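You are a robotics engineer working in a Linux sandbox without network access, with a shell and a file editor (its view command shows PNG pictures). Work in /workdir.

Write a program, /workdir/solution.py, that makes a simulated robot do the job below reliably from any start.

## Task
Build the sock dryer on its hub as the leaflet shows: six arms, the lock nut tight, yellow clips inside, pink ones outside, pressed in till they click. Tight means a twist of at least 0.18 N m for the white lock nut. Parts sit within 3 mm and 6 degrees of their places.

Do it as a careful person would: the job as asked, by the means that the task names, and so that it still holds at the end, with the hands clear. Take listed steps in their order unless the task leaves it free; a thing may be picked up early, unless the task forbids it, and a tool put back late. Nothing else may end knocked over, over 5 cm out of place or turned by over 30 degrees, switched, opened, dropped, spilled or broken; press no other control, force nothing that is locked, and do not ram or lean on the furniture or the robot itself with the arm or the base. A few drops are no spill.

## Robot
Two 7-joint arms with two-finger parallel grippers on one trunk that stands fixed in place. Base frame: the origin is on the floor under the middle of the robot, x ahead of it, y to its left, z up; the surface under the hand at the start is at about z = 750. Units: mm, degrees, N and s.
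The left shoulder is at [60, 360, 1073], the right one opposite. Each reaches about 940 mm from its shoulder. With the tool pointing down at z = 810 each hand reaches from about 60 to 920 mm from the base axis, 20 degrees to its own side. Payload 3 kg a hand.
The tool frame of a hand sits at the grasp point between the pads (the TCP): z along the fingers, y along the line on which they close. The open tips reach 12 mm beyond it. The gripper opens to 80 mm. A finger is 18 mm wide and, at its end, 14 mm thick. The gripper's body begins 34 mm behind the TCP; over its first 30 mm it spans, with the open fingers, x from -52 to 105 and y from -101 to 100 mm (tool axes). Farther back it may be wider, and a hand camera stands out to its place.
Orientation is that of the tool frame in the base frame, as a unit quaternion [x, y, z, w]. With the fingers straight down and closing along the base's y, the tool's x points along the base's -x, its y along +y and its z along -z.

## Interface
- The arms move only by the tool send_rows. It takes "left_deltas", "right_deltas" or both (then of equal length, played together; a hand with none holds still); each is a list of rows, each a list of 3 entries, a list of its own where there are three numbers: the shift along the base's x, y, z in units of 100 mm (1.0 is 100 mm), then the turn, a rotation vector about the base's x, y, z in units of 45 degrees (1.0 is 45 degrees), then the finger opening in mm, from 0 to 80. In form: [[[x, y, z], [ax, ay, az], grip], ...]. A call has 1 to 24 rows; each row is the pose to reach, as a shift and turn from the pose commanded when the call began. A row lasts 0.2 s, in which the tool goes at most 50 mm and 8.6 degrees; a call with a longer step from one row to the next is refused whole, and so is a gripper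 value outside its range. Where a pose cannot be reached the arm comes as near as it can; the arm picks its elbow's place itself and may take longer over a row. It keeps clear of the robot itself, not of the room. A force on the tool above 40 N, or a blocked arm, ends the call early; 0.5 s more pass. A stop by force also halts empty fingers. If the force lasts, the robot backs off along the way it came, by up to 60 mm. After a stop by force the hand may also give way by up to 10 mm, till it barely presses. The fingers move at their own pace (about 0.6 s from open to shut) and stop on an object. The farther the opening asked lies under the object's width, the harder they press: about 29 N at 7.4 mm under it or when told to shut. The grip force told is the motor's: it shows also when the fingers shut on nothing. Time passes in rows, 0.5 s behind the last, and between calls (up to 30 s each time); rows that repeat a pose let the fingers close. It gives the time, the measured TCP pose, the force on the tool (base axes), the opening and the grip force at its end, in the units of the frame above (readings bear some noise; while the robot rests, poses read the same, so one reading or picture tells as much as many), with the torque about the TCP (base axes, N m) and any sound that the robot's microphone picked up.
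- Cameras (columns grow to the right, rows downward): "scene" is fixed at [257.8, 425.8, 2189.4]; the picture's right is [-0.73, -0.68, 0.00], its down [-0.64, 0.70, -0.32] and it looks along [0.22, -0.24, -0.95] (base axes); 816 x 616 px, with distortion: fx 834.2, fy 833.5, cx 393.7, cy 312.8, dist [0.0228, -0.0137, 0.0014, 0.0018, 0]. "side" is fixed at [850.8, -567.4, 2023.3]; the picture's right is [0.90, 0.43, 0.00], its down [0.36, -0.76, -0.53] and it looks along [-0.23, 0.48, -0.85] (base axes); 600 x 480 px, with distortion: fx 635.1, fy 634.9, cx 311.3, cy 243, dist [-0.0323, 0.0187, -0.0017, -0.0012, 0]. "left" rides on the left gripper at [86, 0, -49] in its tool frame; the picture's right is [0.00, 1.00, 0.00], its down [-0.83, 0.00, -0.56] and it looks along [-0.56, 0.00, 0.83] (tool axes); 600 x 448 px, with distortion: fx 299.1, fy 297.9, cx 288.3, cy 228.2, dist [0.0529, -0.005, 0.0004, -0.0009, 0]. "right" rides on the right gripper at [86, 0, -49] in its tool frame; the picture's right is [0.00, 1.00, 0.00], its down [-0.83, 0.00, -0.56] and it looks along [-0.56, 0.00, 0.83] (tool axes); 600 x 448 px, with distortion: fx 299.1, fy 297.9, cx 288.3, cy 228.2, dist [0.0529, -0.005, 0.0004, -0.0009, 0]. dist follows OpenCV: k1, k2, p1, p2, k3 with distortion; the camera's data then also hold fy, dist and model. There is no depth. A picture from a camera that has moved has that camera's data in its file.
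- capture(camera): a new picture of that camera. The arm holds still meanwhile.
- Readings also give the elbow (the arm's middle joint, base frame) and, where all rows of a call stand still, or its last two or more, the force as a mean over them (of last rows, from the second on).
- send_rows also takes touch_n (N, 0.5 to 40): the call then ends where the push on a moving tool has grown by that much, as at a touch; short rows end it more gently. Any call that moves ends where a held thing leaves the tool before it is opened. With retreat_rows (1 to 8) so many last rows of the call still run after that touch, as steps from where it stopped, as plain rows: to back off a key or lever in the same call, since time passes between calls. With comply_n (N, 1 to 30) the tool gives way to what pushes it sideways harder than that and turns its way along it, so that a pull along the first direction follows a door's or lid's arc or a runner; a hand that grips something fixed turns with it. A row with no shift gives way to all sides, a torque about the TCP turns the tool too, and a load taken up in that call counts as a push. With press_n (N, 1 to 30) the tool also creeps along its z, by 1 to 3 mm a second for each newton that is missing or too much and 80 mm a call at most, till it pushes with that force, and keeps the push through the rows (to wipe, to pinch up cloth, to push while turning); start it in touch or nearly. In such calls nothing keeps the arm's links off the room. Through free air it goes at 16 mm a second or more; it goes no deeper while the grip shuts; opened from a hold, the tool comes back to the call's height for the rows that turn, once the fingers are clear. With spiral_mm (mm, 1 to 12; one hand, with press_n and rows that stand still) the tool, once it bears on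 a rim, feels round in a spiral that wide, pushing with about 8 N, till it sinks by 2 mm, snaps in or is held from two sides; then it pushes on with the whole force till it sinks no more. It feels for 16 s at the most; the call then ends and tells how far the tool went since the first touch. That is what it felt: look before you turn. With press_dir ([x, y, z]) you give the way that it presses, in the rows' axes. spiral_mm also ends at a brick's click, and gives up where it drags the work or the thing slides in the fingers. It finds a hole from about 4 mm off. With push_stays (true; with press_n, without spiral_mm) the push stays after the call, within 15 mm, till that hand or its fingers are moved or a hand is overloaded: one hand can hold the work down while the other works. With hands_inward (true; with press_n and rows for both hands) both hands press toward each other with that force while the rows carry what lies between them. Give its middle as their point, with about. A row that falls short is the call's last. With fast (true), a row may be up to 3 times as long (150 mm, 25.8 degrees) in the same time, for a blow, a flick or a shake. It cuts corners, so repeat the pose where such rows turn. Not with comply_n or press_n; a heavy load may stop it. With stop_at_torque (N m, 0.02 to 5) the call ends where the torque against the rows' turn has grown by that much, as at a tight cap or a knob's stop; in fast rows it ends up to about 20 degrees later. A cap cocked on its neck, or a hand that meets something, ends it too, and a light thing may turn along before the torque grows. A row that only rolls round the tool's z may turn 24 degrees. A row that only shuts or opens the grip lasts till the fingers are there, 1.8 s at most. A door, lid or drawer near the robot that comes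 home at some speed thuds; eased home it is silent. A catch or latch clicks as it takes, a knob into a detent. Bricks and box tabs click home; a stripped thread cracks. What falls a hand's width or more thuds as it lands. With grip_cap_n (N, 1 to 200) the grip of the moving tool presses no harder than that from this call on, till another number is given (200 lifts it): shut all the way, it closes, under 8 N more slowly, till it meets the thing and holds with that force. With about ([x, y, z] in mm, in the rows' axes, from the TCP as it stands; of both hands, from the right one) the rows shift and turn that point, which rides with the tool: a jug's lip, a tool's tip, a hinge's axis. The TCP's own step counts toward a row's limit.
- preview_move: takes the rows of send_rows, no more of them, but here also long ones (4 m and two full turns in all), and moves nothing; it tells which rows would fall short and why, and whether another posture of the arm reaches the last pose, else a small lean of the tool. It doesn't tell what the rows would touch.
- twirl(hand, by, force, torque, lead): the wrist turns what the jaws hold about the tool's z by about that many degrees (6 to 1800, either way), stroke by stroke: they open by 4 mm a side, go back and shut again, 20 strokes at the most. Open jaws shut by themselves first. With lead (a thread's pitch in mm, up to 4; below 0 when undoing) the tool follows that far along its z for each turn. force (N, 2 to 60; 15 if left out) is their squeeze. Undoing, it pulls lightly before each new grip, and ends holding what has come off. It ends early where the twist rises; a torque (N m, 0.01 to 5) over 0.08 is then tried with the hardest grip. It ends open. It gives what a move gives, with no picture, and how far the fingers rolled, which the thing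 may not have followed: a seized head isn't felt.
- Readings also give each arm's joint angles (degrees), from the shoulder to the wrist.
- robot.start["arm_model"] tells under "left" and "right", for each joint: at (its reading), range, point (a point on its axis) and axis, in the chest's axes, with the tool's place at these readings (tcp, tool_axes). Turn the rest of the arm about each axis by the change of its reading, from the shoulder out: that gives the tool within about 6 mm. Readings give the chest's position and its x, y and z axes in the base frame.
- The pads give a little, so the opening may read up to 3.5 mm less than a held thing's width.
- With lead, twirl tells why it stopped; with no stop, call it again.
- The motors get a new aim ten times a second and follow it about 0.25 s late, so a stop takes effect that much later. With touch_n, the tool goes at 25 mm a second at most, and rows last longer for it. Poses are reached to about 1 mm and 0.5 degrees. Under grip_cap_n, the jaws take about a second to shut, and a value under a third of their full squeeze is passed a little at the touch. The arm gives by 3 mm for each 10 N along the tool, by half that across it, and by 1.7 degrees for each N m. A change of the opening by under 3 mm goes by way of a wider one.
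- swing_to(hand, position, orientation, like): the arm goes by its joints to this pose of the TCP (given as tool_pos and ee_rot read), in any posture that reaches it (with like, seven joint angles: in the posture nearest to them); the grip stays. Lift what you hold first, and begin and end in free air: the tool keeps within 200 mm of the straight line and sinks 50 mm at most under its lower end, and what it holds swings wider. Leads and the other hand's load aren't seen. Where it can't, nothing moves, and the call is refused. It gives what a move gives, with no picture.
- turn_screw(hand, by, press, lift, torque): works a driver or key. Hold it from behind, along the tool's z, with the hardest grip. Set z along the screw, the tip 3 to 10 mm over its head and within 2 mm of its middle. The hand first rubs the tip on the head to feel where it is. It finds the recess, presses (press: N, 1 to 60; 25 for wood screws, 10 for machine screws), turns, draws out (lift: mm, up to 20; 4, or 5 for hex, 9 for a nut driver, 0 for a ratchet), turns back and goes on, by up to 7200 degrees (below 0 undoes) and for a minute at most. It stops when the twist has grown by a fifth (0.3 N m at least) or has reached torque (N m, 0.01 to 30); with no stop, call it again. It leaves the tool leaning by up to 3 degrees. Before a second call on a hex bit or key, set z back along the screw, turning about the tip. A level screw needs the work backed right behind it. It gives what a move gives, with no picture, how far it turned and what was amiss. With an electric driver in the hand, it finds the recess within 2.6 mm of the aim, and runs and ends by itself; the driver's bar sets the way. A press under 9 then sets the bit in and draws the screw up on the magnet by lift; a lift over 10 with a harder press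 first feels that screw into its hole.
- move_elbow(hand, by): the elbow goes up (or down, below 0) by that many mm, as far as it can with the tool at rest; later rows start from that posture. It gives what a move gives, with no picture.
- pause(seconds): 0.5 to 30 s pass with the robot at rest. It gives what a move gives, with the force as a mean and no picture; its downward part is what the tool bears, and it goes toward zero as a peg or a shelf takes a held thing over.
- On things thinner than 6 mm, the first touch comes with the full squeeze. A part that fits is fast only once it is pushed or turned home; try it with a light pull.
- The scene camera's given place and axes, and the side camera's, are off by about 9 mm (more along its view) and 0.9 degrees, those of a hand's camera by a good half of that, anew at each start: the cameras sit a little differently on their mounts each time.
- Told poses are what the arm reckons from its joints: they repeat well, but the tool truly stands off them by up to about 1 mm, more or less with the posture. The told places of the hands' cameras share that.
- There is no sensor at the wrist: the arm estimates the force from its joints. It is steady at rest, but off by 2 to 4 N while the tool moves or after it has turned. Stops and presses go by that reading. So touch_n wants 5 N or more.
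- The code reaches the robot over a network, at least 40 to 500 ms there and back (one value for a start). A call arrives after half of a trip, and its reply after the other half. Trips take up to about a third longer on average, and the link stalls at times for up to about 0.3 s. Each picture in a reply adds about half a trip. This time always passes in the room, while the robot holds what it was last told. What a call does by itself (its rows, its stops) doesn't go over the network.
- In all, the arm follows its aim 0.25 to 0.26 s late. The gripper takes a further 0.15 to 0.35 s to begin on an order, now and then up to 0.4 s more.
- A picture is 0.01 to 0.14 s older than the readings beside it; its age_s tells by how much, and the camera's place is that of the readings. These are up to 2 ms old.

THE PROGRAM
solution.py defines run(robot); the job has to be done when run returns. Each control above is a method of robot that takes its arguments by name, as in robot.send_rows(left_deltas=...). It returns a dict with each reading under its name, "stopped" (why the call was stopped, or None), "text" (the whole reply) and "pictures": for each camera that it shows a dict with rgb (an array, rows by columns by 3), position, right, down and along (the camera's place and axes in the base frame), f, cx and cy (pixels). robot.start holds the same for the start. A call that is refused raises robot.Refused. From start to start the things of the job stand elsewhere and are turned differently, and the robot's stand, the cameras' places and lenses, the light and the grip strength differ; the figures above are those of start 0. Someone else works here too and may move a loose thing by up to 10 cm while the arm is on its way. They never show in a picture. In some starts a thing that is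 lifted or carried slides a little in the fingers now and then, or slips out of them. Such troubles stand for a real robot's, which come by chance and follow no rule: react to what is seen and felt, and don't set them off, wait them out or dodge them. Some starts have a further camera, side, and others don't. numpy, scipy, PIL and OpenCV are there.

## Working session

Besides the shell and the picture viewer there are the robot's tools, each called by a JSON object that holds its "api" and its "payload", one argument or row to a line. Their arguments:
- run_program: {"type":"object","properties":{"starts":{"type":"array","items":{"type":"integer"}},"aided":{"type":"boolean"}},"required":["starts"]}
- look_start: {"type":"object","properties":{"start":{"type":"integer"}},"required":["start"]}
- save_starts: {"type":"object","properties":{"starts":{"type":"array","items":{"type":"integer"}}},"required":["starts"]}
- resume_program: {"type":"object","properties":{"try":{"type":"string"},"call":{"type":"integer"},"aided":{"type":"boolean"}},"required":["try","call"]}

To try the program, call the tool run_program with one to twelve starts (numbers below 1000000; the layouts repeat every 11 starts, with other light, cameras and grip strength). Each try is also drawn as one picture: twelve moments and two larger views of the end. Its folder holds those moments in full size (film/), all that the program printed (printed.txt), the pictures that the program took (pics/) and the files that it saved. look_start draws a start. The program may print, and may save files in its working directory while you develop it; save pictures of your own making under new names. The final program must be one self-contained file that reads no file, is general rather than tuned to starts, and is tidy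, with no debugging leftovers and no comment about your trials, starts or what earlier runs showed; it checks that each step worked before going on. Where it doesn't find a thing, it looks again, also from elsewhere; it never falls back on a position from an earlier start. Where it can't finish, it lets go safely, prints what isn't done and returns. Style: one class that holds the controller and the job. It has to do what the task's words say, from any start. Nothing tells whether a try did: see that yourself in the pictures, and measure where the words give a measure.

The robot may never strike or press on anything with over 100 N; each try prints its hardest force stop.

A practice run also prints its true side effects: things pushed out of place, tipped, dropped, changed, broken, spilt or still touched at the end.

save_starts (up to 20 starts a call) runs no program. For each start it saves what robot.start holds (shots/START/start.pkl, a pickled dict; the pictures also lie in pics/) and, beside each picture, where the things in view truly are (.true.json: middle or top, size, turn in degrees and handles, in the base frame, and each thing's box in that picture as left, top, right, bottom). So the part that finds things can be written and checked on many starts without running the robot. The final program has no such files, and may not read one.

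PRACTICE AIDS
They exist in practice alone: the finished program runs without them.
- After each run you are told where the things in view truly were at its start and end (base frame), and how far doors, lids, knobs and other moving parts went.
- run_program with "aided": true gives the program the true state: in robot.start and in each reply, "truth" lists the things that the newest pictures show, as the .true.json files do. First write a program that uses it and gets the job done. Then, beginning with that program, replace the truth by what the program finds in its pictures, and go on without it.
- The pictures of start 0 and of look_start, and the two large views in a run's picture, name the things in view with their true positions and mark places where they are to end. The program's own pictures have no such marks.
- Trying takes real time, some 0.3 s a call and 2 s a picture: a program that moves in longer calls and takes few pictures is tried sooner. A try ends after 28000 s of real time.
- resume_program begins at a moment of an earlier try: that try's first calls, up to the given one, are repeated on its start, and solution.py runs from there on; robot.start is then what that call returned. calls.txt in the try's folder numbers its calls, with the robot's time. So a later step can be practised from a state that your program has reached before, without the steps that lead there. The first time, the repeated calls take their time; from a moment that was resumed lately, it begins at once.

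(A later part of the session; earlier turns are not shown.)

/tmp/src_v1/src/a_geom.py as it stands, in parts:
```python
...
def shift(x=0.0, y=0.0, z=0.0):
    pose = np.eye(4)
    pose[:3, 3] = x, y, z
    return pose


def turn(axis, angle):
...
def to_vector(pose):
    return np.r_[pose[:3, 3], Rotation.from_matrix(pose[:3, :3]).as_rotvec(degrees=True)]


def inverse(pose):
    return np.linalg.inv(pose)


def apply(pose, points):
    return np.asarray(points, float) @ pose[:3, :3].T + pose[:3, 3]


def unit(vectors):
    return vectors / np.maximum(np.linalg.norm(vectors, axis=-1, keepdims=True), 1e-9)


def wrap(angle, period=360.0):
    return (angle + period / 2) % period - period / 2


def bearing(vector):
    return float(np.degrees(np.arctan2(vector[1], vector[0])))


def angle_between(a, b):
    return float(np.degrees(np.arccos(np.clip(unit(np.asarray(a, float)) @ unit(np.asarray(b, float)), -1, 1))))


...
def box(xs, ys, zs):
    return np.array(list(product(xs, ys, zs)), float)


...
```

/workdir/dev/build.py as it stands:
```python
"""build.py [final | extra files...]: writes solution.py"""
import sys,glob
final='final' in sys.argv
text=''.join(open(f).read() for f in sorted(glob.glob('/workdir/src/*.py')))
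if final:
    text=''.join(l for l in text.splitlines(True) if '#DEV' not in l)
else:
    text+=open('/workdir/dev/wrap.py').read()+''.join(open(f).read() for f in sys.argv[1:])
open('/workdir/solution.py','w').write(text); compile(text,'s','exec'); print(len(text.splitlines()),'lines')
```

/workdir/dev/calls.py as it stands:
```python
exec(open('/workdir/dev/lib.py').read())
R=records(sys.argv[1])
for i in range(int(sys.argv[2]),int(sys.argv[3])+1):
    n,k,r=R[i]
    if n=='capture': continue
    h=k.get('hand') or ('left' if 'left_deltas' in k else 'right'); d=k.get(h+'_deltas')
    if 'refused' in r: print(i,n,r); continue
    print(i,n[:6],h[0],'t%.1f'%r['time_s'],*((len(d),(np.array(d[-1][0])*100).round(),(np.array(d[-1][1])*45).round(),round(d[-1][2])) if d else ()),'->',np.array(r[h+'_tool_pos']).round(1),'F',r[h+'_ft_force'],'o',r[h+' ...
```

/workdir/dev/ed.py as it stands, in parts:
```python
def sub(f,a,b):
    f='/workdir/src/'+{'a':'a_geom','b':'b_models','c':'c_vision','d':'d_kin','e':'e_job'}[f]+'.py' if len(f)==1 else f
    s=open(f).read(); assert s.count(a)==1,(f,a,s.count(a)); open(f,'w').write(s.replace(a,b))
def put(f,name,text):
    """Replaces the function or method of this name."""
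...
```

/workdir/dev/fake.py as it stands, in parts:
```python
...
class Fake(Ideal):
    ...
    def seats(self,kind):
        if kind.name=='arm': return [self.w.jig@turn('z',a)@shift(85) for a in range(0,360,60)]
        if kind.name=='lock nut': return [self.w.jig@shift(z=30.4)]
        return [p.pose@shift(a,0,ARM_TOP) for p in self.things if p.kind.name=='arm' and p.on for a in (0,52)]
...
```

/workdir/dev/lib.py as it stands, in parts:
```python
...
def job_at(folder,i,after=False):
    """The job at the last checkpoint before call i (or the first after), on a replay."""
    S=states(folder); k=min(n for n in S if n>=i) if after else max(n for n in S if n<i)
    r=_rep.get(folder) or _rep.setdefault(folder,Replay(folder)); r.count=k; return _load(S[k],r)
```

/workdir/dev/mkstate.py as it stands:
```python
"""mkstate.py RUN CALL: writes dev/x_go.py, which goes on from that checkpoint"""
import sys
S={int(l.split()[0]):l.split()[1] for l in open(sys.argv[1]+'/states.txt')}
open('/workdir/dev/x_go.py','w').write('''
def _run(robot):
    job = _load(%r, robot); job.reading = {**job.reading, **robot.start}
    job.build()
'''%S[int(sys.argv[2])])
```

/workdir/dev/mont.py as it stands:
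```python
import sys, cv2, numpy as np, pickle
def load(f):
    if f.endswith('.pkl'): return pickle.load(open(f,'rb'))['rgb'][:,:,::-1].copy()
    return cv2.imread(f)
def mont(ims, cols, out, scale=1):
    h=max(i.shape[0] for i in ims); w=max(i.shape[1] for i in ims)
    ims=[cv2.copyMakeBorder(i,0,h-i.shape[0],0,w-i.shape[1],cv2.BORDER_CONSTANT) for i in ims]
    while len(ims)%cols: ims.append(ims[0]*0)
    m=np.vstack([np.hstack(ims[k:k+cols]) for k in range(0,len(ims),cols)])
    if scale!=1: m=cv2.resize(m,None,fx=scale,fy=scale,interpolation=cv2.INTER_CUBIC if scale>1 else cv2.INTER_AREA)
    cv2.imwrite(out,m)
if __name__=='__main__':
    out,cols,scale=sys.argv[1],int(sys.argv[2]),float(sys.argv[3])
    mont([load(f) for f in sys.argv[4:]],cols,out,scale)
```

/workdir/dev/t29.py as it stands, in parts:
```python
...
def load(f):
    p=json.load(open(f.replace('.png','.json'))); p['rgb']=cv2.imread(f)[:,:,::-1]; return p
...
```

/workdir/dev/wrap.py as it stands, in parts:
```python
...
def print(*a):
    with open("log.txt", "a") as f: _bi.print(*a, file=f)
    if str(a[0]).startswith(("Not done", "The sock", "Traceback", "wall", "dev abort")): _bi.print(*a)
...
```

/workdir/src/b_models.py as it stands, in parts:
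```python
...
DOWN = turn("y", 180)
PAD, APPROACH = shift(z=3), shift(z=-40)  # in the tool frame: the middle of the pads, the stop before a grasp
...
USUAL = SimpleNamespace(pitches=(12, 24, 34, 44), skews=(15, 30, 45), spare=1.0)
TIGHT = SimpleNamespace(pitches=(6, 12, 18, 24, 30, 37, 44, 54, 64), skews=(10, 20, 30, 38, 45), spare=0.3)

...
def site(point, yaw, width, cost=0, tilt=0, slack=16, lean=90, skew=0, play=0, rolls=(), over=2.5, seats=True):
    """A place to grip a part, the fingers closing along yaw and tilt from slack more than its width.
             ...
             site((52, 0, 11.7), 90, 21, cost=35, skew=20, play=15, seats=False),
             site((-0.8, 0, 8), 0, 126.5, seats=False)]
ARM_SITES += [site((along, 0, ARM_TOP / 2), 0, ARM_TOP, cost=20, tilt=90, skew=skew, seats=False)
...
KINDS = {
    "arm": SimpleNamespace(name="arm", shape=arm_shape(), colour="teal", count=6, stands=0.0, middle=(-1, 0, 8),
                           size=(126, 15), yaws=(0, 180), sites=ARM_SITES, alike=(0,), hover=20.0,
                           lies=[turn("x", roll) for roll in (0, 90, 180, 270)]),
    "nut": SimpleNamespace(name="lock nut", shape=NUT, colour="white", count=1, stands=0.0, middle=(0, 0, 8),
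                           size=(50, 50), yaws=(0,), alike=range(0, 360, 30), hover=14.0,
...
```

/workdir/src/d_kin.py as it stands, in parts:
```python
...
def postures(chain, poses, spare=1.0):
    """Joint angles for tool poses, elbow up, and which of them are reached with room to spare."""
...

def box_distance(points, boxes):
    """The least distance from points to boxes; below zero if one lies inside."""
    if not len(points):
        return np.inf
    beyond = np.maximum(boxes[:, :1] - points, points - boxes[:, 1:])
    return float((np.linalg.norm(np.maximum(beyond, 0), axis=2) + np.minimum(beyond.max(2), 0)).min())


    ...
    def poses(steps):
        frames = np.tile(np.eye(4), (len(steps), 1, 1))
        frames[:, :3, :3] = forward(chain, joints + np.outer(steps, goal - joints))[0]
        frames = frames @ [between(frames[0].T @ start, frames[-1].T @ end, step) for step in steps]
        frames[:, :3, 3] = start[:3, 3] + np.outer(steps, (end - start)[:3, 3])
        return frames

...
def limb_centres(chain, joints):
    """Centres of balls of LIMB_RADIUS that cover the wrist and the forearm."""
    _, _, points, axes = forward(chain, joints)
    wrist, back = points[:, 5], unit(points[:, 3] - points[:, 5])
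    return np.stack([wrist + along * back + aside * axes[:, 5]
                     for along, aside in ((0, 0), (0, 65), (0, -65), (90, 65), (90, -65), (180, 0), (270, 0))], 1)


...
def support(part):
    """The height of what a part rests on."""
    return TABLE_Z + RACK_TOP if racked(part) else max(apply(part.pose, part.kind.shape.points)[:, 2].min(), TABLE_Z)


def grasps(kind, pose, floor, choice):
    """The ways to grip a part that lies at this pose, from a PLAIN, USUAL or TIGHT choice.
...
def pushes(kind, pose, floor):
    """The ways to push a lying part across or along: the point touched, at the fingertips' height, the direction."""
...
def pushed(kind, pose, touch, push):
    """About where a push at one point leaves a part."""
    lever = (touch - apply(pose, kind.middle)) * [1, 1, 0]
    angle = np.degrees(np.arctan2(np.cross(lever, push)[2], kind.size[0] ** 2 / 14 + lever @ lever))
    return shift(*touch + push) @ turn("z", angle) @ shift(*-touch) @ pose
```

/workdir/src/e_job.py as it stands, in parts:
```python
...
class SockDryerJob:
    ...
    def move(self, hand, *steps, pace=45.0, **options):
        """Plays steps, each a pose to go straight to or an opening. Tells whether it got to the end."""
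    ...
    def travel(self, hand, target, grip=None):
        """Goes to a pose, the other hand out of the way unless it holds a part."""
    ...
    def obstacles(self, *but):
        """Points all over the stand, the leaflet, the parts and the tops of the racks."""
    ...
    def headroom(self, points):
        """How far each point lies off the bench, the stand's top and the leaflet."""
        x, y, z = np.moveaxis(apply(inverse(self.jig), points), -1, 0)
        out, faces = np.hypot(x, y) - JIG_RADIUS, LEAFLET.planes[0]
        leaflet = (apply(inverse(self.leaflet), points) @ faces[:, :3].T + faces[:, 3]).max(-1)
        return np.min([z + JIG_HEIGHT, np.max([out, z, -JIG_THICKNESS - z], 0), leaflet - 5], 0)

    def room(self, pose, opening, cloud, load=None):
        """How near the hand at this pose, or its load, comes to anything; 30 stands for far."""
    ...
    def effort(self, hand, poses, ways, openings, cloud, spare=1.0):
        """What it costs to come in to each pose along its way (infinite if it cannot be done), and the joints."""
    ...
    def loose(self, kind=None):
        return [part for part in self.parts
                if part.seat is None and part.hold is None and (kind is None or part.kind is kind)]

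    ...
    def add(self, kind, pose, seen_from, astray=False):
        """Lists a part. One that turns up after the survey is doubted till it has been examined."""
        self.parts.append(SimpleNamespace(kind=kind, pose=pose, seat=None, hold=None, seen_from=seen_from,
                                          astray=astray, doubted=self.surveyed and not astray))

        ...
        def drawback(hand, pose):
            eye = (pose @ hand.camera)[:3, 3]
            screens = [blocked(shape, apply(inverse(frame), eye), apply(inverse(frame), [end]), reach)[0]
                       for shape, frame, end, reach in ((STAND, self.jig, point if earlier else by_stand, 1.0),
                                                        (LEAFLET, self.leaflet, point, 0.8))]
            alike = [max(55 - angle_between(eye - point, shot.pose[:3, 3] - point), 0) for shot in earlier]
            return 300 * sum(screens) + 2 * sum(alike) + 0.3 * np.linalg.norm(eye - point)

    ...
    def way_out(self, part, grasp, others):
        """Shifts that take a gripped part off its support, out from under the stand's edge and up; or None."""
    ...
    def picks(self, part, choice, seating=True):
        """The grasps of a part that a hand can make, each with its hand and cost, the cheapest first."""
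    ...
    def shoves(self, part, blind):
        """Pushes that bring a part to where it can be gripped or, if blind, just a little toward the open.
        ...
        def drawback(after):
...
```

View /workdir/v/a.png

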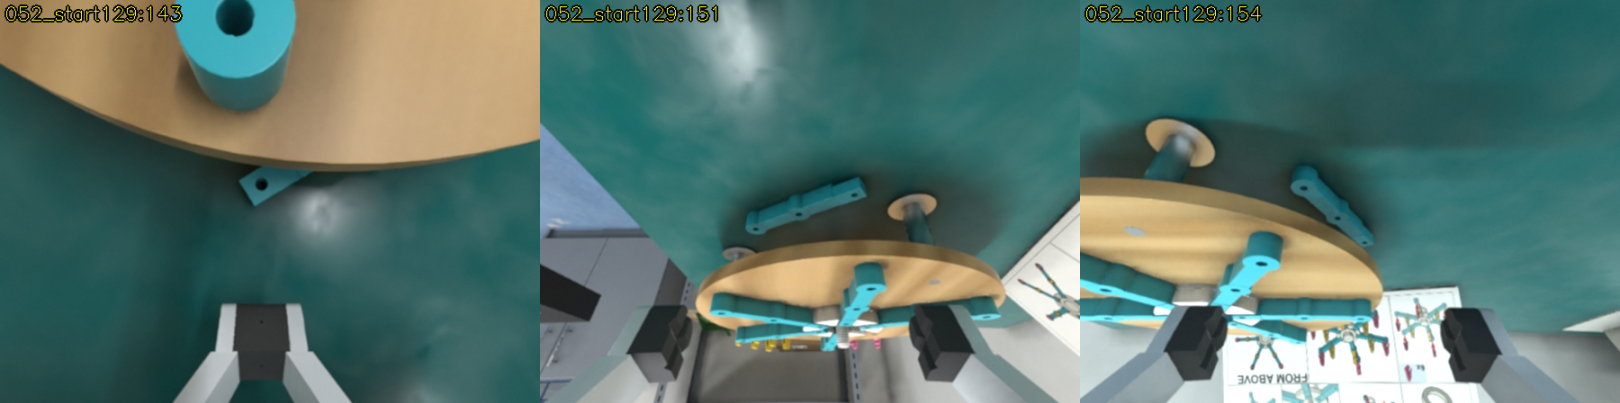

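```bash
cd /workdir && grep -h "is not where it was seen" runs/0{24,32,38,39,42,47,52}_*/log.txt | sort | uniq -c; for f in $(grep -l "is not where it was seen" runs/0{24,32,38,39,42,47,52}_*/log.txt); do echo "$f $(grep -m1 -B2 'not where it was seen' $f | head -1 | cut -c1-75) -> $(grep -m1 -A25 'not where it was seen' $f | grep -m1 -E 'found|EXAM' | cut -c1-75)"; done | sed 's/  */ /g; s/runs.//; s/.log.txt//'
cat > dev/under.py <<'E'
exec(open('/workdir/dev/lib.py').read())
def pushing(touch, direction):
    tools = np.array([turn("z", yaw) @ DOWN @ turn("y", pitch) @ turn("x", roll)
                      for yaw, pitch, roll in product(range(0, 360, 20), (-54,-45,*range(-36, 37, 12),45,54), (-14, 0, 14))])
    tips = box((-9, 9), (-14, 14), (0, 12)) @ tools[:, :3, :3].transpose(0, 2, 1)
    tools[:, :3, 3] = touch - (tips @ direction).max(1)[:, None] * direction
    tools[:, 2, 3] -= tips[..., 2].min(1)
    return tools
job=job_at('runs/052_start129',int(sys.argv[1])); job.log=lambda *a:None
part=job.loose(KINDS['arm'])[0]
t=time.time()
opts=[o for o in job.shoves(part,False) if np.isfinite(o[0])]
print(len(opts),time.time()-t)
for o in sorted(opts,key=lambda o:o[0])[:4]: print(round(o[0]),o[1].name,to_vector(o[2])[:3],o[2][:3,2],o[2][:3,0],to_vector(o[4]))
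E
(python3 dev/under.py 141 > /tmp/u1 &  python3 dev/under.py 155 > /tmp/u2; wait); cat /tmp/u1 /tmp/u2
```

```text
     21 Planning anew: the arm is not where it was seen.
      2 Planning anew: the lock nut is not where it was seen.
      1 Planning anew: the yellow clip is not where it was seen.
032_start1053 [55 123s] again arm [689. 286. 750. 0. 0. 21.] score 0.0 view 1.0 c -> [57 126s] found arm [642. 345. 750. -0. -0. 1.] d 331
032_start1080 [64 165s] again arm [778. 357. 750. -0. -0. 88.] score 0.0 view 1.0 c -> [66 168s] found arm [819. 425. 750. -0. -0. 99.] d 335
038_start1002 [44 102s] again arm [515. 320. 750. -0. -0. 92.] score 0.0 view 1.0 c -> [46 105s] found arm [459. 236. 750. -0. -0. 82.] d 379
038_start1057 [109 249s] found lock nut [ 682. -188. 750. 0. -0. 1.] d 116 -> [117 270s] EXAMINED lock nut [ 682. -188. 758.] [ 682.59 -188.01 749.99 
038_start1108 [62 146s] again arm [689. 285. 750. 0. -0. 22.] score 0.0 view 1.0 c -> [64 149s] found arm [682. 342. 750. -0. -0. 9.] d 318
038_start1126 [81 166s] again arm [718. 237. 750. -0. -0. 37.] score 0.0 view 1.0 c -> [103 213s] EXAMINED arm [755. 262. 762.] [717.93 237.14 749.94 0.14 -0.1
039_start80 [95 194s] again arm [ 601. 328. 750. -0. -0. -175.] score 0.02 vie -> [97 197s] found arm [ 599. 328. 750. -0. -0. -175.] d 343
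039_start81 [82 190s] again arm [718. 236. 750. 0. -0. 37.] score 0.06 view 1.0 -> [84 193s] found arm [718. 237. 750. -0. -0. 37.] d 353
039_start84 [313 896s] again yellow clip [345. 13. 853. -15. 146. 102.] score 0.27 -> [322 914s] EXAMINED yellow clip [344. 46. 840.] [346.95 11.33 850.19 -25.
039_start91 [96 238s] again arm [ 600. 328. 750. -0. -0. -175.] score 0.0 view -> [120 293s] EXAMINED arm [661. 330. 762.] [ 600.01 327.42 750.05 -0.32 
042_start102 [95 186s] again arm [ 601. 329. 750. -0. -0. -175.] score 0.0 view -> [114 219s] found arm [ 601. 328. 750. -0. 0. -175.] d 335
042_start103 [84 198s] again arm [718. 236. 750. 0. -0. 37.] score 0.01 view 1.0 -> [86 201s] found arm [719. 236. 750. -0. -0. 37.] d 347
042_start92 [32 80s] again arm [521. 192. 750. -0. -0. 88.] score 0.0 view 1.0 co -> [34 83s] found arm [602. 210. 750. -0. -0. 101.] d 390
042_start93 [44 113s] found arm [ 430. 192. 750. 0. -0. -100.] d 156 -> [50 126s] EXAMINED arm [430. 193. 758.] [430.35 191.26 750.05 0.64 -0.74
042_start94 [57 144s] again arm [391. 152. 750. -0. -0. 111.] score 0.0 view 1.0 c -> [59 147s] found arm [427. 197. 750. 0. 0. 119.] d 310
042_start99 [106 226s] again arm [839. 181. 750. -0. -0. -88.] score 0.01 view 0.9 -> [108 230s] found arm [838. 180. 750. 0. -0. -88.] d 338
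047_start110 [105 231s] found arm [869. 234. 750. 0. -0. -92.] d 146 -> [113 250s] EXAMINED arm [869. 235. 758.] [869.3 234.7 750.57 0.46 -0.4
047_start111 [32 92s] found arm [ 362. 205. 750. -0. -0. -179.] d 156 -> [40 114s] EXAMINED arm [363. 205. 758.] [ 361.86 204.62 749.76 -0.09 
047_start112 [44 110s] again arm [869. 232. 750. 0. -0. -56.] score 0.0 view 1.0 c -> [46 112s] found arm [940. 231. 750. 0. 0. -72.] d 360
052_start129 [76 187s] again arm [594. 58. 750. 0. -0. -99.] score 0.0 view 1.0 c -> [91 217s] found arm [ 673. 18. 750. 0. -0. -138.] d 354
052_start130 [123 275s] again lock nut [ 466. -434. 750. -0. -0. 3.] score 0. -> [125 278s] found lock nut [ 526. -381. 750. -0. -0. 1.] d 392
052_start131 [94 211s] again arm [558. 291. 750. 0. -0. -54.] score 0.0 view 1.0 c -> [96 214s] found arm [595. 338. 750. 0. -0. -73.] d 351
052_start134 [33 81s] again arm [ 709. 161. 750. -0. -0. -167.] score 0.0 view -> [35 84s] found arm [ 620. 115. 750. -0. -0. -176.] d 316
0 42.12897086143494
0 51.08892869949341grep: runs/024_*/log.txt: No such file or directory
grep: runs/024_*/log.txt: No such file or directory
```

```bash
cd /workdir && cat > dev/under.py <<'E'
exec(open('/workdir/dev/lib.py').read())
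def pushing(touch, direction):
    tools = np.array([turn("z", yaw) @ DOWN @ turn("y", pitch) @ turn("x", roll)
                      for yaw, pitch, roll in product(range(0, 360, 10), (-58,-54,-50,-45,45,50,54,58), (0,))])
    tips = box((-9, 9), (-14, 14), (0, 12)) @ tools[:, :3, :3].transpose(0, 2, 1)
    tools[:, :3, 3] = touch - (tips @ direction).max(1)[:, None] * direction
    tools[:, 2, 3] -= tips[..., 2].min(1)
    return tools
job=job_at('runs/052_start129',int(sys.argv[1])); job.log=lambda *a:None
part=job.loose(KINDS['arm'])[0]
cloud=job.obstacles(); others=job.obstacles(part)
for touch,d in pushes(part.kind,part.pose,support(part)):
    T=shift(*-6*d)@pushing(touch,d)
    r=np.array([job.room(t,0,cloud) for t in T]); k=r.argmax()
    ok=np.flatnonzero(r>0.6)
    e=[np.isfinite(job.effort(h,T[ok],-40*T[ok][:,:3,2],np.zeros(len(ok)),cloud,0.3)[0]).sum() for h in job.hands] if len(ok) else 0
    e2=[np.isfinite(job.effort(h,T[ok],-40*unit(T[ok][:,:3,2]*[1,1,0]),np.zeros(len(ok)),cloud,0.3)[0]).sum() for h in job.hands] if len(ok) else 0
    print(touch,d,'R',round(np.linalg.norm((touch-job.jig[:3,3])[:2])),'room',r[k].round(1),T[k][:3,2],len(ok),e,e2)
for g in grasps(part.kind,part.pose,support(part),TIGHT):
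    if job.room(g.pose,g.opening,cloud)>0:
        h=job.hands[0]; j,ok=postures(h.chain,[g.pose],.3); c=limb_centres(h.chain,j)
        print(g.site.point,to_vector(g.pose)[:3],j,ok,job.headroom(c),[round(job.room(shift(*s*g.way)@g.pose,g.opening,cloud),1) for s in (0,.33,.66,1)],[round(job.room(shift(*g.way+(0,0,u))@g.pose,g.opening,cloud),1) for u in (18,36,54)],job.way_out(part,g,others))
E
(python3 dev/under.py 141 > /tmp/u1 &  python3 dev/under.py 155 > /tmp/u2; wait); cat /tmp/u1; echo; cat /tmp/u2 | grep -v " 0 0 0$" | sed 's/np.int64//g'
```

```text
[685.07  39.39 753.5 ] [ 0.66 -0.75  0.  ] R 145 room 6.4 [ 0.13 -0.75 -0.64] 21 [np.int64(21), np.int64(8)] [np.int64(21), np.int64(8)]
[694.37  28.93 753.5 ] [-0.66  0.75 -0.  ] R 133 room -2.4 [ 0.15 -0.84 -0.53] 0 0 0
[647.69   6.18 753.5 ] [ 0.66 -0.75  0.  ] R 130 room 6.4 [ 0.38 -0.66 -0.64] 16 [np.int64(13), np.int64(16)] [np.int64(13), np.int64(16)]
[656.99  -4.28 753.5 ] [-0.66  0.75 -0.  ] R 116 room -9.0 [ 0.55 -0.65 -0.53] 0 0 0
[704.5   56.66 753.5 ] [ 0.66 -0.75  0.  ] R 159 room 6.3 [ 0.38 -0.66 -0.64] 25 [np.int64(25), np.int64(5)] [np.int64(25), np.int64(5)]
[713.8  46.2 753.5] [-0.66  0.75 -0.  ] R 148 room -1.2 [-0.   -0.77 -0.64] 0 0 0
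[664.8   26.07 753.5 ] [ 0.66 -0.75  0.  ] R 139 room 8.0 [ 0.38 -0.66 -0.64] 20 [np.int64(19), np.int64(13)] [np.int64(19), np.int64(13)]
[678.75  10.37 753.5 ] [-0.66  0.75 -0.  ] R 119 room -8.4 [ 0.29 -0.8  -0.53] 0 0 0
[625.93  -8.48 753.5 ] [ 0.66 -0.75  0.  ] R 132 room 8.0 [ 0.66 -0.38 -0.64] 20 [np.int64(15), np.int64(20)] [np.int64(15), np.int64(20)]
[639.88 -24.17 753.5 ] [-0.66  0.75 -0.  ] R 111 room -11.2 [ 0.55 -0.65 -0.53] 0 0 0
[719.74  60.65 753.5 ] [-0.75 -0.66  0.  ] R 162 room 7.1 [-0.49 -0.59 -0.64] 24 [np.int64(21), np.int64(0)] [np.int64(21), np.int64(0)]
[625.19 -23.39 753.5 ] [ 0.75  0.66 -0.  ] R 123 room 0.4 [ 0.7  -0.4  -0.59] 0 0 0
(-24, 0, 11.7) [689.79  36.59 768.73] [[18.39 53.36  0.   89.5  77.69 52.5  43.92]] [ True] [[129.91 150.79 149.47 209.52 208.2  228.6  287.33]] [2.7, 4.7, 5.8, 14.0] [1.2, -1.4, 6.8] [array([0., 0., 4.]), array([-32.45, 105.11,   4.  ]), array([-31.49, 137.47,  23.49])]

[688.75  31.69 753.5 ] [ 0.53 -0.85  0.  ] R 137 room 6.4 [-0.13 -0.75 -0.64] 20 [(20), (7)] [(20), (7)]
[646.39   5.14 753.5 ] [ 0.53 -0.85  0.  ] R 130 room 6.4 [ 0.26 -0.72 -0.64] 16 [(13), (16)] [(13), (16)]
[710.78  45.5  753.5 ] [ 0.53 -0.85  0.  ] R 148 room 6.3 [ 0.26 -0.72 -0.64] 21 [(21), (2)] [(21), (2)]
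[666.56  21.91 753.5 ] [ 0.53 -0.85  0.  ] R 135 room 8.0 [ 0.26 -0.72 -0.64] 20 [(19), (13)] [(19), (13)]
[622.5  -5.7 753.5] [ 0.53 -0.85  0.  ] R 137 room 8.0 [ 0.59 -0.49 -0.64] 20 [(15), (20)] [(15), (20)]
[726.48  46.9  753.5 ] [-0.85 -0.53  0.  ] R 149 room 6.7 [-0.26 -0.72 -0.64] 21 [(16), (0)] [(16), (0)]
[619.29 -20.28 753.5 ] [ 0.85  0.53 -0.  ] R 129 room 4.6 [ 0.62 -0.52 -0.59] 8 [(0), (0)] [(4), (8)]
```

```bash
cd /workdir && grep -n "APPROACH" src/*.py | cut -c1-170; cat dev/ed.py; grep -n "def shoves" -A36 src/e_job.py | grep DEV
```

```text
src/b_models.py:19:PAD, APPROACH = shift(z=3), shift(z=-40)  # in the tool frame: the middle of the pads, the stop before a grasp
src/d_kin.py:157:                                      twist=abs(skew) + abs(roll), way=(tool @ APPROACH - tool)[:3, 3],
src/e_job.py:208:        counts, stages = np.zeros(len(poses)), np.array([poses, poses @ APPROACH])
src/e_job.py:848:        self.move(hand, pose @ APPROACH, pace=18)
src/e_job.py:857:        self.travel(hand, grasp.pose @ APPROACH, grasp.opening)
src/e_job.py:885:        self.move(taker, pose @ APPROACH, pace=25)
src/e_job.py:1011:            self.travel(hand, grasp.pose @ APPROACH, grasp.opening)
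src/e_job.py:1028:                self.travel(pick.hand, pose @ APPROACH, pick.grasp.opening + 2 * gap(pose, pick.grasp.pose)[0])
src/e_job.py:1085:        self.travel(hand, start @ APPROACH, 0)
src/e_job.py:1092:        self.move(hand, back, back @ APPROACH, pace=15)
def sub(f,a,b):
    f='/workdir/src/'+{'a':'a_geom','b':'b_models','c':'c_vision','d':'d_kin','e':'e_job'}[f]+'.py' if len(f)==1 else f
    s=open(f).read(); assert s.count(a)==1,(f,a,s.count(a)); open(f,'w').write(s.replace(a,b))
def put(f,name,text):
    """Replaces the function or method of this name."""
    import ast
    f='/workdir/src/'+{'a':'a_geom','b':'b_models','c':'c_vision','d':'d_kin','e':'e_job'}[f]+'.py'
    s=open(f).read(); L=s.splitlines(True)
    n=[x for x in ast.walk(ast.parse(s)) if isinstance(x,ast.FunctionDef) and x.name==name]; assert len(n)==1,(name,len(n)); n=n[0]
    a=min([n.lineno]+[d.lineno for d in n.decorator_list])-1; b=n.end_lineno
    if not text.strip():
        while b<len(L) and not L[b].strip(): b+=1
        open(f,'w').write(''.join(L[:a]+L[b:]).rstrip('\n')+'\n')
    else: open(f,'w').write(''.join(L[:a])+text.strip('\n')+'\n'+''.join(L[b:]))
```

```bash
cd /workdir && diff -r src dev/old/src_v9 && python3 - <<'E'
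exec(open('dev/ed.py').read())
sub('d','''def box_distance(points, boxes):''','''def stop_before(poses):
    """Where the hand stops before a grasp or a push: farther out if it leans far, as to reach under the stand."""
    return np.where(poses[..., 2:3, 2:3] < -0.68, poses @ APPROACH, poses @ APPROACH @ APPROACH)


def box_distance(points, boxes):''')
sub('d','way=(tool @ APPROACH - tool)[:3, 3]','way=(stop_before(tool) - tool)[:3, 3]')
sub('e','np.array([poses, poses @ APPROACH])','np.array([poses, stop_before(poses)])')
sub('e','self.move(hand, pose @ APPROACH, pace=18)','self.move(hand, stop_before(pose), pace=18)')
sub('e','''        self.travel(hand, grasp.pose @ APPROACH, grasp.opening)
        pose = self.see_loose''','''        self.travel(hand, stop_before(grasp.pose), grasp.opening)
        pose = self.see_loose''')
sub('e','self.travel(hand, grasp.pose @ APPROACH, grasp.opening)','self.travel(hand, stop_before(grasp.pose), grasp.opening)')
sub('e','self.travel(pick.hand, pose @ APPROACH,','self.travel(pick.hand, stop_before(pose),')
sub('e','self.travel(hand, start @ APPROACH, 0)','self.travel(hand, stop_before(start), 0)')
sub('e','back, back @ APPROACH, pace=15','back, stop_before(back), pace=15')
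sub('b','pitches=(6, 12, 18, 24, 30, 37, 44, 54, 64)','pitches=(6, 12, 18, 24, 30, 37, 44, 50, 56, 64)')
sub('b','''             site((-0.8, 0, 8), 0, 126.5, seats=False)]''','''             site((-36, 0, 11.7), 90, 14, cost=60, skew=45, seats=False), site((-0.8, 0, 8), 0, 126.5, seats=False)]''')
put('d','pushing','''
def pushing(touch, direction):
    """Tool poses, turned and leaning every way, whose shut fingertips bear on a point along a direction."""
    leans = [*product(range(-36, 37, 12), (-14, 0, 14)), (-46, 0), (-52, 0)]
    tools = np.array([turn("z", yaw) @ DOWN @ turn("y", pitch) @ turn("x", roll)
                      for yaw, (pitch, roll) in product(range(0, 360, 20), leans)])
    tips = box((-9, 9), (-14, 14), (0, 12)) @ tools[:, :3, :3].transpose(0, 2, 1)
    tools[:, :3, 3] = touch - (tips @ direction).max(1)[:, None] * direction
    tools[:, 2, 3] -= tips[..., 2].min(1)
    return tools
''')
E
python3 - <<'E'
exec(open('/workdir/dev/lib.py').read())
for p in (-52,52): print(p,(DOWN@turn('y',p))[:3,0])
E
grep -n "def shoves" -A36 src/e_job.py | tail -18
```

```text
-52 [-0.62  0.   -0.79]
52 [-0.62  0.    0.79]
675-
676-        for touch, direction in (pokes if blind else pushes)(kind, before, support(part)):
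677-            tools = pushing(touch, direction)
678-            starts, ways, shut = shift(*-6 * direction) @ tools, -40 * tools[:, :3, 2], np.zeros(len(tools))
679-            firsts = [self.effort(hand, starts, ways, shut, cloud, TIGHT.spare)[0] for hand in self.hands]
680-            for length in ((36,) if blind else (30, 60, 100)) if np.isfinite(firsts).any() else ():
681-                after, ends = pushed(kind, before, touch, length * direction), shift(*length * direction) @ tools
682-                cost = drawback(after) + length / 3
683-                for hand, first in zip(self.hands, firsts):
684-                    for k in np.argsort(first)[:min(np.isfinite(first + cost).sum(), 25)]:
685-                        paths = [ways[k], -length * direction]
686-                        last = self.effort(hand, [ends[k]] * 2, paths, shut, others, TIGHT.spare)[0].max()
687-                        yield first[k] + last + cost, hand, starts[k], ends[k], after
688-
689-    def seat_pose(self, seat):
690-        pose = (seat.base.part.pose if seat.base else self.hub) @ seat.local
691-        return swung(pose, -NUT_DRAG) if seat.kind is KINDS["arm"] else pose
692-
```

```bash
cd /workdir && python3 - <<'E'
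exec(open('dev/ed.py').read())
sub('d','(-46, 0), (-52, 0)]','(46, 0), (53, 0)]')
sub('e','''            starts, ways, shut = shift(*-6 * direction) @ tools, -40 * tools[:, :3, 2], np.zeros(len(tools))
''','''            starts, shut = shift(*-6 * direction) @ tools, np.zeros(len(tools))
            ways = (stop_before(tools) - tools)[:, :3, 3]
''')
sub('e','''                cost = drawback(after) + length / 3
                for hand, first in zip(self.hands, firsts):
                    for k in np.argsort(first)[:min(np.isfinite(first + cost).sum(), 25)]:
''','''                clear = [k for k in np.flatnonzero(np.isfinite(firsts).any(0)) if self.room(ends[k], 0, others) > 0]
                cost = drawback(after) + length / 3 if clear else np.inf
                for hand, first in zip(self.hands, firsts):
                    for k in sorted((k for k in clear if np.isfinite(first[k] + cost)), key=first.item)[:25]:
''')
E
cat > dev/under.py <<'E'
exec(open('/workdir/dev/lib.py').read())
job=job_at('runs/052_start129',int(sys.argv[1])); job.log=lambda *a:None
part=job.loose(KINDS['arm'])[0]
t=time.time()
for p in job.picks(part,TIGHT,False)[:4]: print(round(p.cost),p.hand.name,p.grasp.site.point,p.grasp.twist,round(angle_between(p.grasp.pose[:3,2],(0,0,-1))),job.room(p.grasp.pose,p.grasp.opening,job.obstacles()))
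print('picks',time.time()-t); t=time.time()
opts=[o for o in job.shoves(part,False) if np.isfinite(o[0])]
print(len(opts),time.time()-t); t=time.time()
for o in sorted(opts,key=lambda o:o[0])[:3]: print(round(o[0]),o[1].name,to_vector(o[2])[:3],o[2][:3,2],to_vector(o[4]))
opts=[o for o in job.shoves(part,True) if np.isfinite(o[0])]
print('blind',len(opts),time.time()-t)
for o in sorted(opts,key=lambda o:o[0])[:3]: print(round(o[0]),o[1].name,to_vector(o[2])[:3],o[2][:3,2],to_vector(o[4]))
E
(python3 dev/under.py 141 > /tmp/u1 &  python3 dev/under.py 155 > /tmp/u2; wait); cat /tmp/u1; echo; cat /tmp/u2
```

```text
168 left (-50, 0, 11.7) 20 56 0.9751610695352291
169 left (-24, 0, 11.7) 38 56 0.8415861949285244
174 left (-24, 0, 11.7) 45 56 2.221894348101614
212 left (-36, 0, 11.7) 45 50 4.646158906201672
picks 5.809815168380737
0 29.586693048477173
blind 10 17.298614263534546
-113 left [708.69  89.87 769.31] [ 0.12 -0.71 -0.69] [ 655.99  -14.21  750.27    0.88   -2.83 -136.12]
-112 left [708.48  89.51 769.5 ] [ 0.1  -0.58 -0.81] [ 655.99  -14.21  750.27    0.88   -2.83 -136.12]
-111 left [707.93  88.56 768.91] [-0.14 -0.79 -0.6 ] [ 655.99  -14.21  750.27    0.88   -2.83 -136.12]

picks 5.7239298820495605
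0 23.93379783630371
blind 0 18.43531370162964
```

```bash
cd /workdir && cat > dev/under2.py <<'E'
exec(open('/workdir/dev/lib.py').read())
job=job_at('runs/052_start129',int(sys.argv[1])); job.log=lambda *a:None
part=job.loose(KINDS['arm'])[0]; before=part.pose
cloud=job.obstacles(); others=job.obstacles(part)
touch,d=[p for p in pushes(part.kind,part.pose,support(part)) if p[1][0]<-.7 and p[1][1]<0][0]
tools=pushing(touch,d); starts=shift(*-6*d)@tools; ways=(stop_before(tools)-tools)[:,:3,3]; shut=np.zeros(len(tools))
firsts=[job.effort(h,starts,ways,shut,cloud,.3)[0] for h in job.hands]
K=np.flatnonzero(np.isfinite(firsts).any(0)); print(len(K))
for L in (60,80,100,120):
    ends=shift(*L*d)@tools; r=[job.room(ends[k],0,others) for k in K]; k=K[np.argmax(r)]
    part.pose=pushed(part.kind,before,touch,L*d)
    print(L,max(r),tools[k][:3,2],[round(job.room(shift(*s*d)@tools[k],0,others),1) for s in range(0,L,20)],len(job.picks(part,USUAL,False)),len(job.picks(part,TIGHT,False)),box_distance(apply(inverse(part.pose), others), part.kind.shape.boxes))
E
(python3 dev/under2.py 141 > /tmp/u1 &  python3 dev/under2.py 155 > /tmp/u2; wait); cat /tmp/u1; echo; cat /tmp/u2
```

```text
28
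60 5.520319090587989 [ 0.14 -0.79 -0.6 ] [np.float64(5.9), np.float64(5.9), np.float64(5.9)] 0 0 9.545253639903176
80 -0.7912486707171915 [ 0.14 -0.79 -0.6 ] [np.float64(5.9), np.float64(5.9), np.float64(5.9), 5.5] 0 0 5.681138041033609
100 -3.4579285523865195 [ 0.4  -0.69 -0.6 ] [np.float64(5.9), np.float64(5.9), 3.8, 1.4, -1.0] 0 2 6.025936888005286
120 -5.883587186095866 [ 0.4  -0.69 -0.6 ] [np.float64(5.9), np.float64(5.9), 3.8, 1.4, -1.0, -3.5] 4 20 6.70870706315045

14
60 -0.001936329301962303 [ 0.14 -0.79 -0.6 ] [np.float64(5.9), np.float64(5.9), 4.5] 0 0 23.55270782840444
80 -4.525742266858014 [ 0.14 -0.79 -0.6 ] [np.float64(5.9), np.float64(5.9), 4.5, -0.0] 0 11 23.341687137361347
100 -9.049548204414084 [ 0.14 -0.79 -0.6 ] [np.float64(5.9), np.float64(5.9), 4.5, -0.0, -4.5] 5 43 25.729003236739707
120 -13.573354141970139 [ 0.14 -0.79 -0.6 ] [np.float64(5.9), np.float64(5.9), 4.5, -0.0, -4.5, -9.0] 17 94 23.34498968978483
```

```bash
cd /workdir && python3 dev/mkstate.py runs/052_start129 140 && echo '_LIMIT["stop"] = lambda job, n: n >= 7
_LIMIT["idle"] = 8' >> dev/x_go.py && python3 dev/build.py dev/x_go.py
```

```text
2207 lines
```

{"api": "resume_program", "payload": {
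  "try": "052_start129",
  "call": 140
}}

```text
start 129: the program ran to its end; ended at 714 s after 62 calls; force stops 0; side effects: none; picture: runs/053_start129/film.png
truly, at the start (base frame, mm): teal dryer arm middle [517.0, 188.0, 758.0], turned -95.0 degrees; teal dryer arm middle [594.0, 60.0, 758.0], turned -99.0 degrees; teal dryer arm middle [537.0, -84.0, 758.0], turned -99.0 degrees; teal dryer arm middle [697.0, 117.0, 758.0], turned -52.0 degrees; teal dryer arm middle [688.0, 286.0, 758.0], turned 22.0 degrees; teal dryer arm middle [812.0, 208.0, 758.0], turned 96.0 degrees; yellow swivel clip middle [557.0, -357.0, 788.0], turned 20.0 degrees; yellow swivel clip middle [582.0, -394.0, 788.0], turned 31.0 degrees; yellow swivel clip middle [608.0, -431.0, 788.0], turned 42.0 degrees; yellow swivel clip middle [595.0, -331.0, 788.0], turned 23.0 degrees; yellow swivel clip middle [620.0, -368.0, 788.0], turned 34.0 degrees; yellow swivel clip middle [646.0, -405.0, 788.0], turned 45.0 degrees; pink swivel clip middle [762.0, -308.0, 788.0], turned 0.0 degrees; pink swivel clip middle [774.0, -352.0, 788.0], turned 11.0 degrees; pink swivel clip middle [785.0, -395.0, 788.0], turned 22.0 degrees; pink swivel clip middle [807.0, -297.0, 788.0], turned 3.0 degrees
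truly, at the end (base frame, mm): teal dryer arm middle [724.0, -184.0, 836.0], turned -87.0 degrees; teal dryer arm middle [794.0, -139.0, 836.0], turned -27.0 degrees; teal dryer arm middle [792.0, -56.0, 836.0], turned 31.0 degrees; teal dryer arm middle [648.0, -144.0, 836.0], turned -148.0 degrees; teal dryer arm middle [646.0, -60.0, 836.0], turned 152.0 degrees; teal dryer arm middle [717.0, -15.0, 836.0], turned 93.0 degrees; yellow swivel clip middle [557.0, -357.0, 788.0], turned 20.0 degrees; yellow swivel clip middle [582.0, -394.0, 788.0], turned 31.0 degrees; yellow swivel clip middle [608.0, -431.0, 788.0], turned 42.0 degrees; yellow swivel clip middle [595.0, -331.0, 788.0], turned 23.0 degrees; yellow swivel clip middle [620.0, -368.0, 788.0], turned 34.0 degrees; yellow swivel clip middle [646.0, -405.0, 788.0], turned 45.0 degrees; pink swivel clip middle [762.0, -308.0, 788.0], turned 0.0 degrees; pink swivel clip middle [774.0, -352.0, 788.0], turned 11.0 degrees; pink swivel clip middle [785.0, -395.0, 788.0], turned 22.0 degrees; pink swivel clip middle [807.0, -297.0, 788.0], turned 3.0 degrees
dev abort at 7 mounted
wall 630 cpu 29
```

```bash
cd /workdir && cp dev/old/final_v9.py solution.py; head -16 runs/053_start129/log.txt | cut -c1-170; python3 dev/calls.py runs/053_start129 1 9
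```

```text
[0 396s] PICK arm left [ 672.   18.  750.    1.   -3. -138.] site (-36, 0, 11.7) [0. 1. 0.] lean 50 twist 45 cost 212
[3 421s]   hover [-0. -0. -0.  0.  0. -0.] d 0 known True
[4 426s]   grip 13.8 24.8 [ 0.5 -1.2 -0.1] [-0.27  0.47 -0.62 -0.29 -0.01 -0.2 ]
[6 432s]   to REST [ 600. -102.] cost 320
[9 443s]   load [ 0.5  -0.01  0.61  0.28 -0.3  -0.19] score 0.66 merit 0.45 0.45
[11 446s]   load [0.04 0.04 0.07 0.11 0.02 0.02] score 0.72 merit 0.72 0.72
[12 449s]   insert [ 0.6   0.33 -0.  ] F [-2.7  0.4 -2.2] 
[14 452s] PICK arm right [ 600. -102.  828.    0.    0.   -0.] site (-24, 0, 11.7) [0. 1. 0.] lean 12 twist 0 cost 21
[18 464s]    again arm [600. -97. 828.   0.  -0.   3.] score 0.85 view 1.0 col 0.7 d 146 moved [5.3  2.65]
[18 464s]   hover [-0.42  4.21 -0.09  0.55 -0.   -2.59] d 145.63 known True
[19 469s]   grip 13.4 25.1 [-1.4  0.4  0. ] [ 0.43  0.27 -0.37 -0.18  0.51  0.09]
[20 471s]   to seat [ 793. -145.] cost 24
[22 474s]   load [-0.49  0.16  0.78  0.1  -1.46 -0.21] score 0.81 merit 0.76 0.81
[22 474s]   hub [ 0.39  0.02 -0.29] score 0.77 view 0.69
[24 476s]   load [ 0.09 -0.02 -0.05 -0.03  0.04  0.01] score 0.81 merit 0.81 0.81
[24 476s]   hub [ 0.28 -0.09 -0.27] score 0.72 view 0.66
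1 send_r r t415.6 19 [-502. -388.  351.] [  0.  -0. -29.] 26 -> [ 270.2 -458.1 1229.5] F [0.1, 0.5, -1.7] o 26.4 J [ -3 -60 -11 141 -10  99 -10] 
2 send_r l t420.6 21 [ 430. -354. -410.] [-39.  38.  80.] 66 -> [699.9 105.3 821.2] F [0.0, 0.2, 0.1] o 66.2 J [-4 47 21 97 53 44 53] 
4 send_r l t426.5 13 [ -1. -61. -52.] [-0.  0.  0.] 0 -> [698.3  45.1 769.4] F [0.5, -1.2, -0.1] o 13.8 J [ 1 56 22 90 54 39 54] 
5 send_r l t430.1 14 [-27. 112.   4.] [-0. -0.  0.] 0 -> [672.3 157.3 774. ] F [0.7, -1.9, -0.3] o 13.8 J [-10  48  22 102  54  43  45] 
6 send_r l t432.3 7 [ 2. 61. 47.] [-0. -0.  0.] 0 -> [673.8 218.4 820.8] F [0.5, -0.4, 0.5] o 13.8 J [-15  41  20 106  52  50  46] 
7 send_r l t438.0 24 [ -53. -151.  142.] [  27.  -51. -117.] 0 -> [619.9  67.1 962.3] F [2.3, -0.2, 0.5] o 13.8 J [  6  24  25 104 -14  57  -2] 
8 send_r l t443.4 22 [ -59. -168.    0.] [  57.  -19. -131.] 0 -> [ 561.8 -101.2  962.8] F [2.5, 0.7, 0.6] o 13.8 J [ 23  24  26 112 -89  42 -66] 
```

```bash
cd /workdir && cat > dev/deep.py <<'E'
exec(open('/workdir/dev/lib.py').read())
rng=np.random.default_rng(0); out=[]
for s in (132,133,134,135,136,137,127,139,129,130,131):
    f='runs/052_start%d'%s; job=job_at(f,1,True); job.log=lambda *a:None
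    c=job.jig[:2,3]; row=[]
    for i,p in enumerate(job.parts):
        if p.kind.stands: continue
        o=job.obstacles(p); o=o[o[:,2]<790]; tree=cKDTree(o[:,:2]); n=0
        while n<150:
            a=rng.uniform(0,2*np.pi); d=rng.uniform(50,100)
            q=shift(d*np.cos(a),d*np.sin(a))@p.pose@turn('z',rng.uniform(-40,40)); pts=apply(q,p.kind.shape.cloud)
            if tree.query(pts[::4,:2])[0].min()<10: continue
            n+=1; out.append((s,i,p.kind.name,np.linalg.norm(pts[:,:2]-c,axis=1).max(),q))
        if p.kind.name!='arm': print(s%11,'nut R',np.linalg.norm(p.pose[:2,3]-c).round(),end='; ')
print()
for k in ('arm','lock nut'):
    r=np.array([o[3] for o in out if o[2]==k]); print(k,[(t,round(100*(r<t).mean(),1)) for t in (120,140,150,160,170,180,200)])
pickle.dump(out,open('/tmp/deep.pk','wb'))
E
python3 dev/deep.py; cat > dev/deep2.py <<'E'
exec(open('/workdir/dev/lib.py').read())
out=pickle.load(open('/tmp/deep.pk','rb')); k=sys.argv[1]
c=sorted([o for o in out if o[2]==k and 140<o[3]<205],key=lambda o:o[3]); c=c[::max(1,len(c)//28)]
for s,i,_,r,q in c:
    job=job_at('runs/052_start%d'%s,1,True); job.log=lambda *a:None; p=job.parts[i]; p.pose=q
    job.parts=[x for x in job.parts if x is p or x.kind.name!='arm']
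    if k!='arm':
        for seat in job.seats[:6]: job.add(seat.kind,job.hub@seat.local,0)
    rad=(q-job.jig)[:3,3]
    print(s%11,round(r),'dir',round(bearing(rad)),'off',round(wrap(bearing(q[:,0])-bearing(rad))),len(job.picks(p,TIGHT,False)),end=' | ',flush=True)
E
(timeout 400 python3 dev/deep2.py arm > /tmp/u1 & timeout 400 python3 dev/deep2.py "lock nut" > /tmp/u2; wait); cat /tmp/u1; echo; echo; cat /tmp/u2
```

```text
0 nut R 275.0; 1 nut R 218.0; 2 nut R 331.0; 3 nut R 239.0; 4 nut R 370.0; 5 nut R 199.0; 6 nut R 204.0; 7 nut R 380.0; 8 nut R 190.0; 9 nut R 414.0; 10 nut R 182.0; 
arm [(120, np.float64(0.0)), (140, np.float64(0.0)), (150, np.float64(0.1)), (160, np.float64(0.2)), (170, np.float64(0.6)), (180, np.float64(1.2)), (200, np.float64(3.5))]
lock nut [(120, np.float64(0.2)), (140, np.float64(2.0)), (150, np.float64(4.1)), (160, np.float64(6.2)), (170, np.float64(7.9)), (180, np.float64(10.2)), (200, np.float64(15.2))]
7 141 dir 11 off -111 0 | 8 155 dir 130 off 110 2 | 2 163 dir 96 off 89 0 | 7 168 dir 21 off -115 0 | 3 171 dir 95 off 138 28 | 3 174 dir 83 off 159 24 | 4 176 dir 90 off -90 2 | 3 178 dir 93 off 145 44 | 8 180 dir 115 off 138 61 | 8 181 dir 113 off 163 91 | 6 183 dir 107 off -138 85 | 4 184 dir 88 off -83 1 | 8 186 dir 134 off 110 52 | 3 187 dir 84 off 118 22 | 6 188 dir 121 off 140 115 | 2 190 dir 79 off 98 4 | 8 191 dir 109 off -149 136 | 2 193 dir 52 off -85 0 | 0 194 dir 12 off -64 0 | 10 195 dir 114 off 93 16 | 4 196 dir 106 off -67 22 | 10 198 dir 87 off 107 37 | 8 199 dir 112 off 170 184 | 8 200 dir 101 off -169 170 | 10 200 dir 59 off 103 0 | 8 202 dir 114 off -169 198 | 8 203 dir 105 off -127 154 | 0 203 dir -2 off -64 0 | 7 205 dir 110 off 162 148 | 

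10 140 dir -115 off 165 0 | 10 143 dir -119 off 161 0 | 10 145 dir -103 off 144 0 | 5 147 dir 24 off -6 0 | 8 150 dir -134 off 172 0 | 6 152 dir -16 off 47 0 | 10 153 dir -101 off 87 0 | 8 156 dir -148 off -173 0 | 5 159 dir 27 off -26 0 | 5 160 dir 27 off -55 0 | 8 165 dir -116 off 96 0 | 1 167 dir -29 off 27 0 | 8 170 dir -147 off -162 6 | 1 173 dir -33 off 60 0 | 8 175 dir -125 off 111 0 | 6 177 dir -30 off 0 1 | 5 179 dir 20 off -45 0 | 5 181 dir 15 off -48 0 | 1 182 dir -32 off -5 1 | 8 183 dir -152 off -168 28 | 8 184 dir -155 off 177 29 | 1 185 dir -29 off 12 1 | 6 188 dir -18 off -4 3 | 6 190 dir -15 off 6 0 | 5 192 dir 12 off -47 0 | 3 194 dir -41 off -10 3 | 6 197 dir -6 off -23 2 | 3 199 dir -44 off 34 5 | 8 202 dir -113 off 90 12 | 6 204 dir -16 off -15 8 | 
```

```bash
cd /workdir && grep -h -E "Planning anew|thud|LAY DOWN|untangle" runs/052_start1{27,3?}/log.txt | cut -c1-110 | sed 's/\[[0-9]*\]//' | sort | uniq -c; rm -rf dev/old/src_v10; cp -r src dev/old/src_v10; python3 dev/build.py final && cp solution.py dev/old/final_v10.py; awk 'length>120' solution.py; grep -n -E "DEV|self\.log|checkpoint|open\(" solution.py; python3 -m pyflakes solution.py 2>&1 | head -5; diff dev/old/final_v9.py solution.py | grep '^>' | cut -c1-130
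```

```text
      1      send_rows: stopped in row 12 (left hand): the held thing left the tool | heard: thud
      1      send_rows: stopped in row 13 (left hand): the held thing left the tool | heard: thud
      1      send_rows: stopped in row 7 (left hand): the held thing left the tool | heard: thud
      3 Planning anew: the arm is not where it was seen.
      1 Planning anew: the arm sits in the fingers otherwise than planned.
      3 Planning anew: the arm slipped out of the left hand.
      1 Planning anew: the fingers met something on their way in.
      1 Planning anew: the lock nut is not where it was seen.
      1 Planning anew: the lock nut sits in the fingers otherwise than planned.
      1 Planning anew: the pink clip sits in the fingers otherwise than planned.
      1 Planning anew: the pink clip slipped out of the left hand.
      1 Planning anew: the pink clip slipped out of the right hand.
      1 [148 357s] LAY DOWN lock nut [700. 245. 800.] -193.56
2106 lines
python3.13: No module named pyflakes
> TIGHT = SimpleNamespace(pitches=(6, 12, 18, 24, 30, 37, 44, 50, 56, 64), skews=(10, 20, 30, 38, 45), spare=0.3)
>              site((-36, 0, 11.7), 90, 14, cost=60, skew=45, seats=False), site((-0.8, 0, 8), 0, 126.5, seats=False)]
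> def stop_before(poses):
>     """Where the hand stops before a grasp or a push: farther out if it leans far, as to reach under the stand."""
>     return np.where(poses[..., 2:3, 2:3] < -0.68, poses @ APPROACH, poses @ APPROACH @ APPROACH)
> 
> 
>                                       twist=abs(skew) + abs(roll), way=(stop_before(tool) - tool)[:3, 3],
>     leans = [*product(range(-36, 37, 12), (-14, 0, 14)), (46, 0), (53, 0)]
>                       for yaw, (pitch, roll) in product(range(0, 360, 20), leans)])
>         counts, stages = np.zeros(len(poses)), np.array([poses, stop_before(poses)])
>             starts, shut = shift(*-6 * direction) @ tools, np.zeros(len(tools))
>             ways = (stop_before(tools) - tools)[:, :3, 3]
>                 clear = [k for k in np.flatnonzero(np.isfinite(firsts).any(0)) if self.room(ends[k], 0, others) > 0]
>                 cost = drawback(after) + length / 3 if clear else np.inf
>                     for k in sorted((k for k in clear if np.isfinite(first[k] + cost)), key=first.item)[:25]:
>         self.move(hand, stop_before(pose), pace=18)
>         self.travel(hand, stop_before(grasp.pose), grasp.opening)
>             self.travel(hand, stop_before(grasp.pose), grasp.opening)
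>                 self.travel(pick.hand, stop_before(pose), pick.grasp.opening + 2 * gap(pose, pick.grasp.pose)[0])
>         self.travel(hand, stop_before(start), 0)
>         self.move(hand, back, stop_before(back), pace=15)
```

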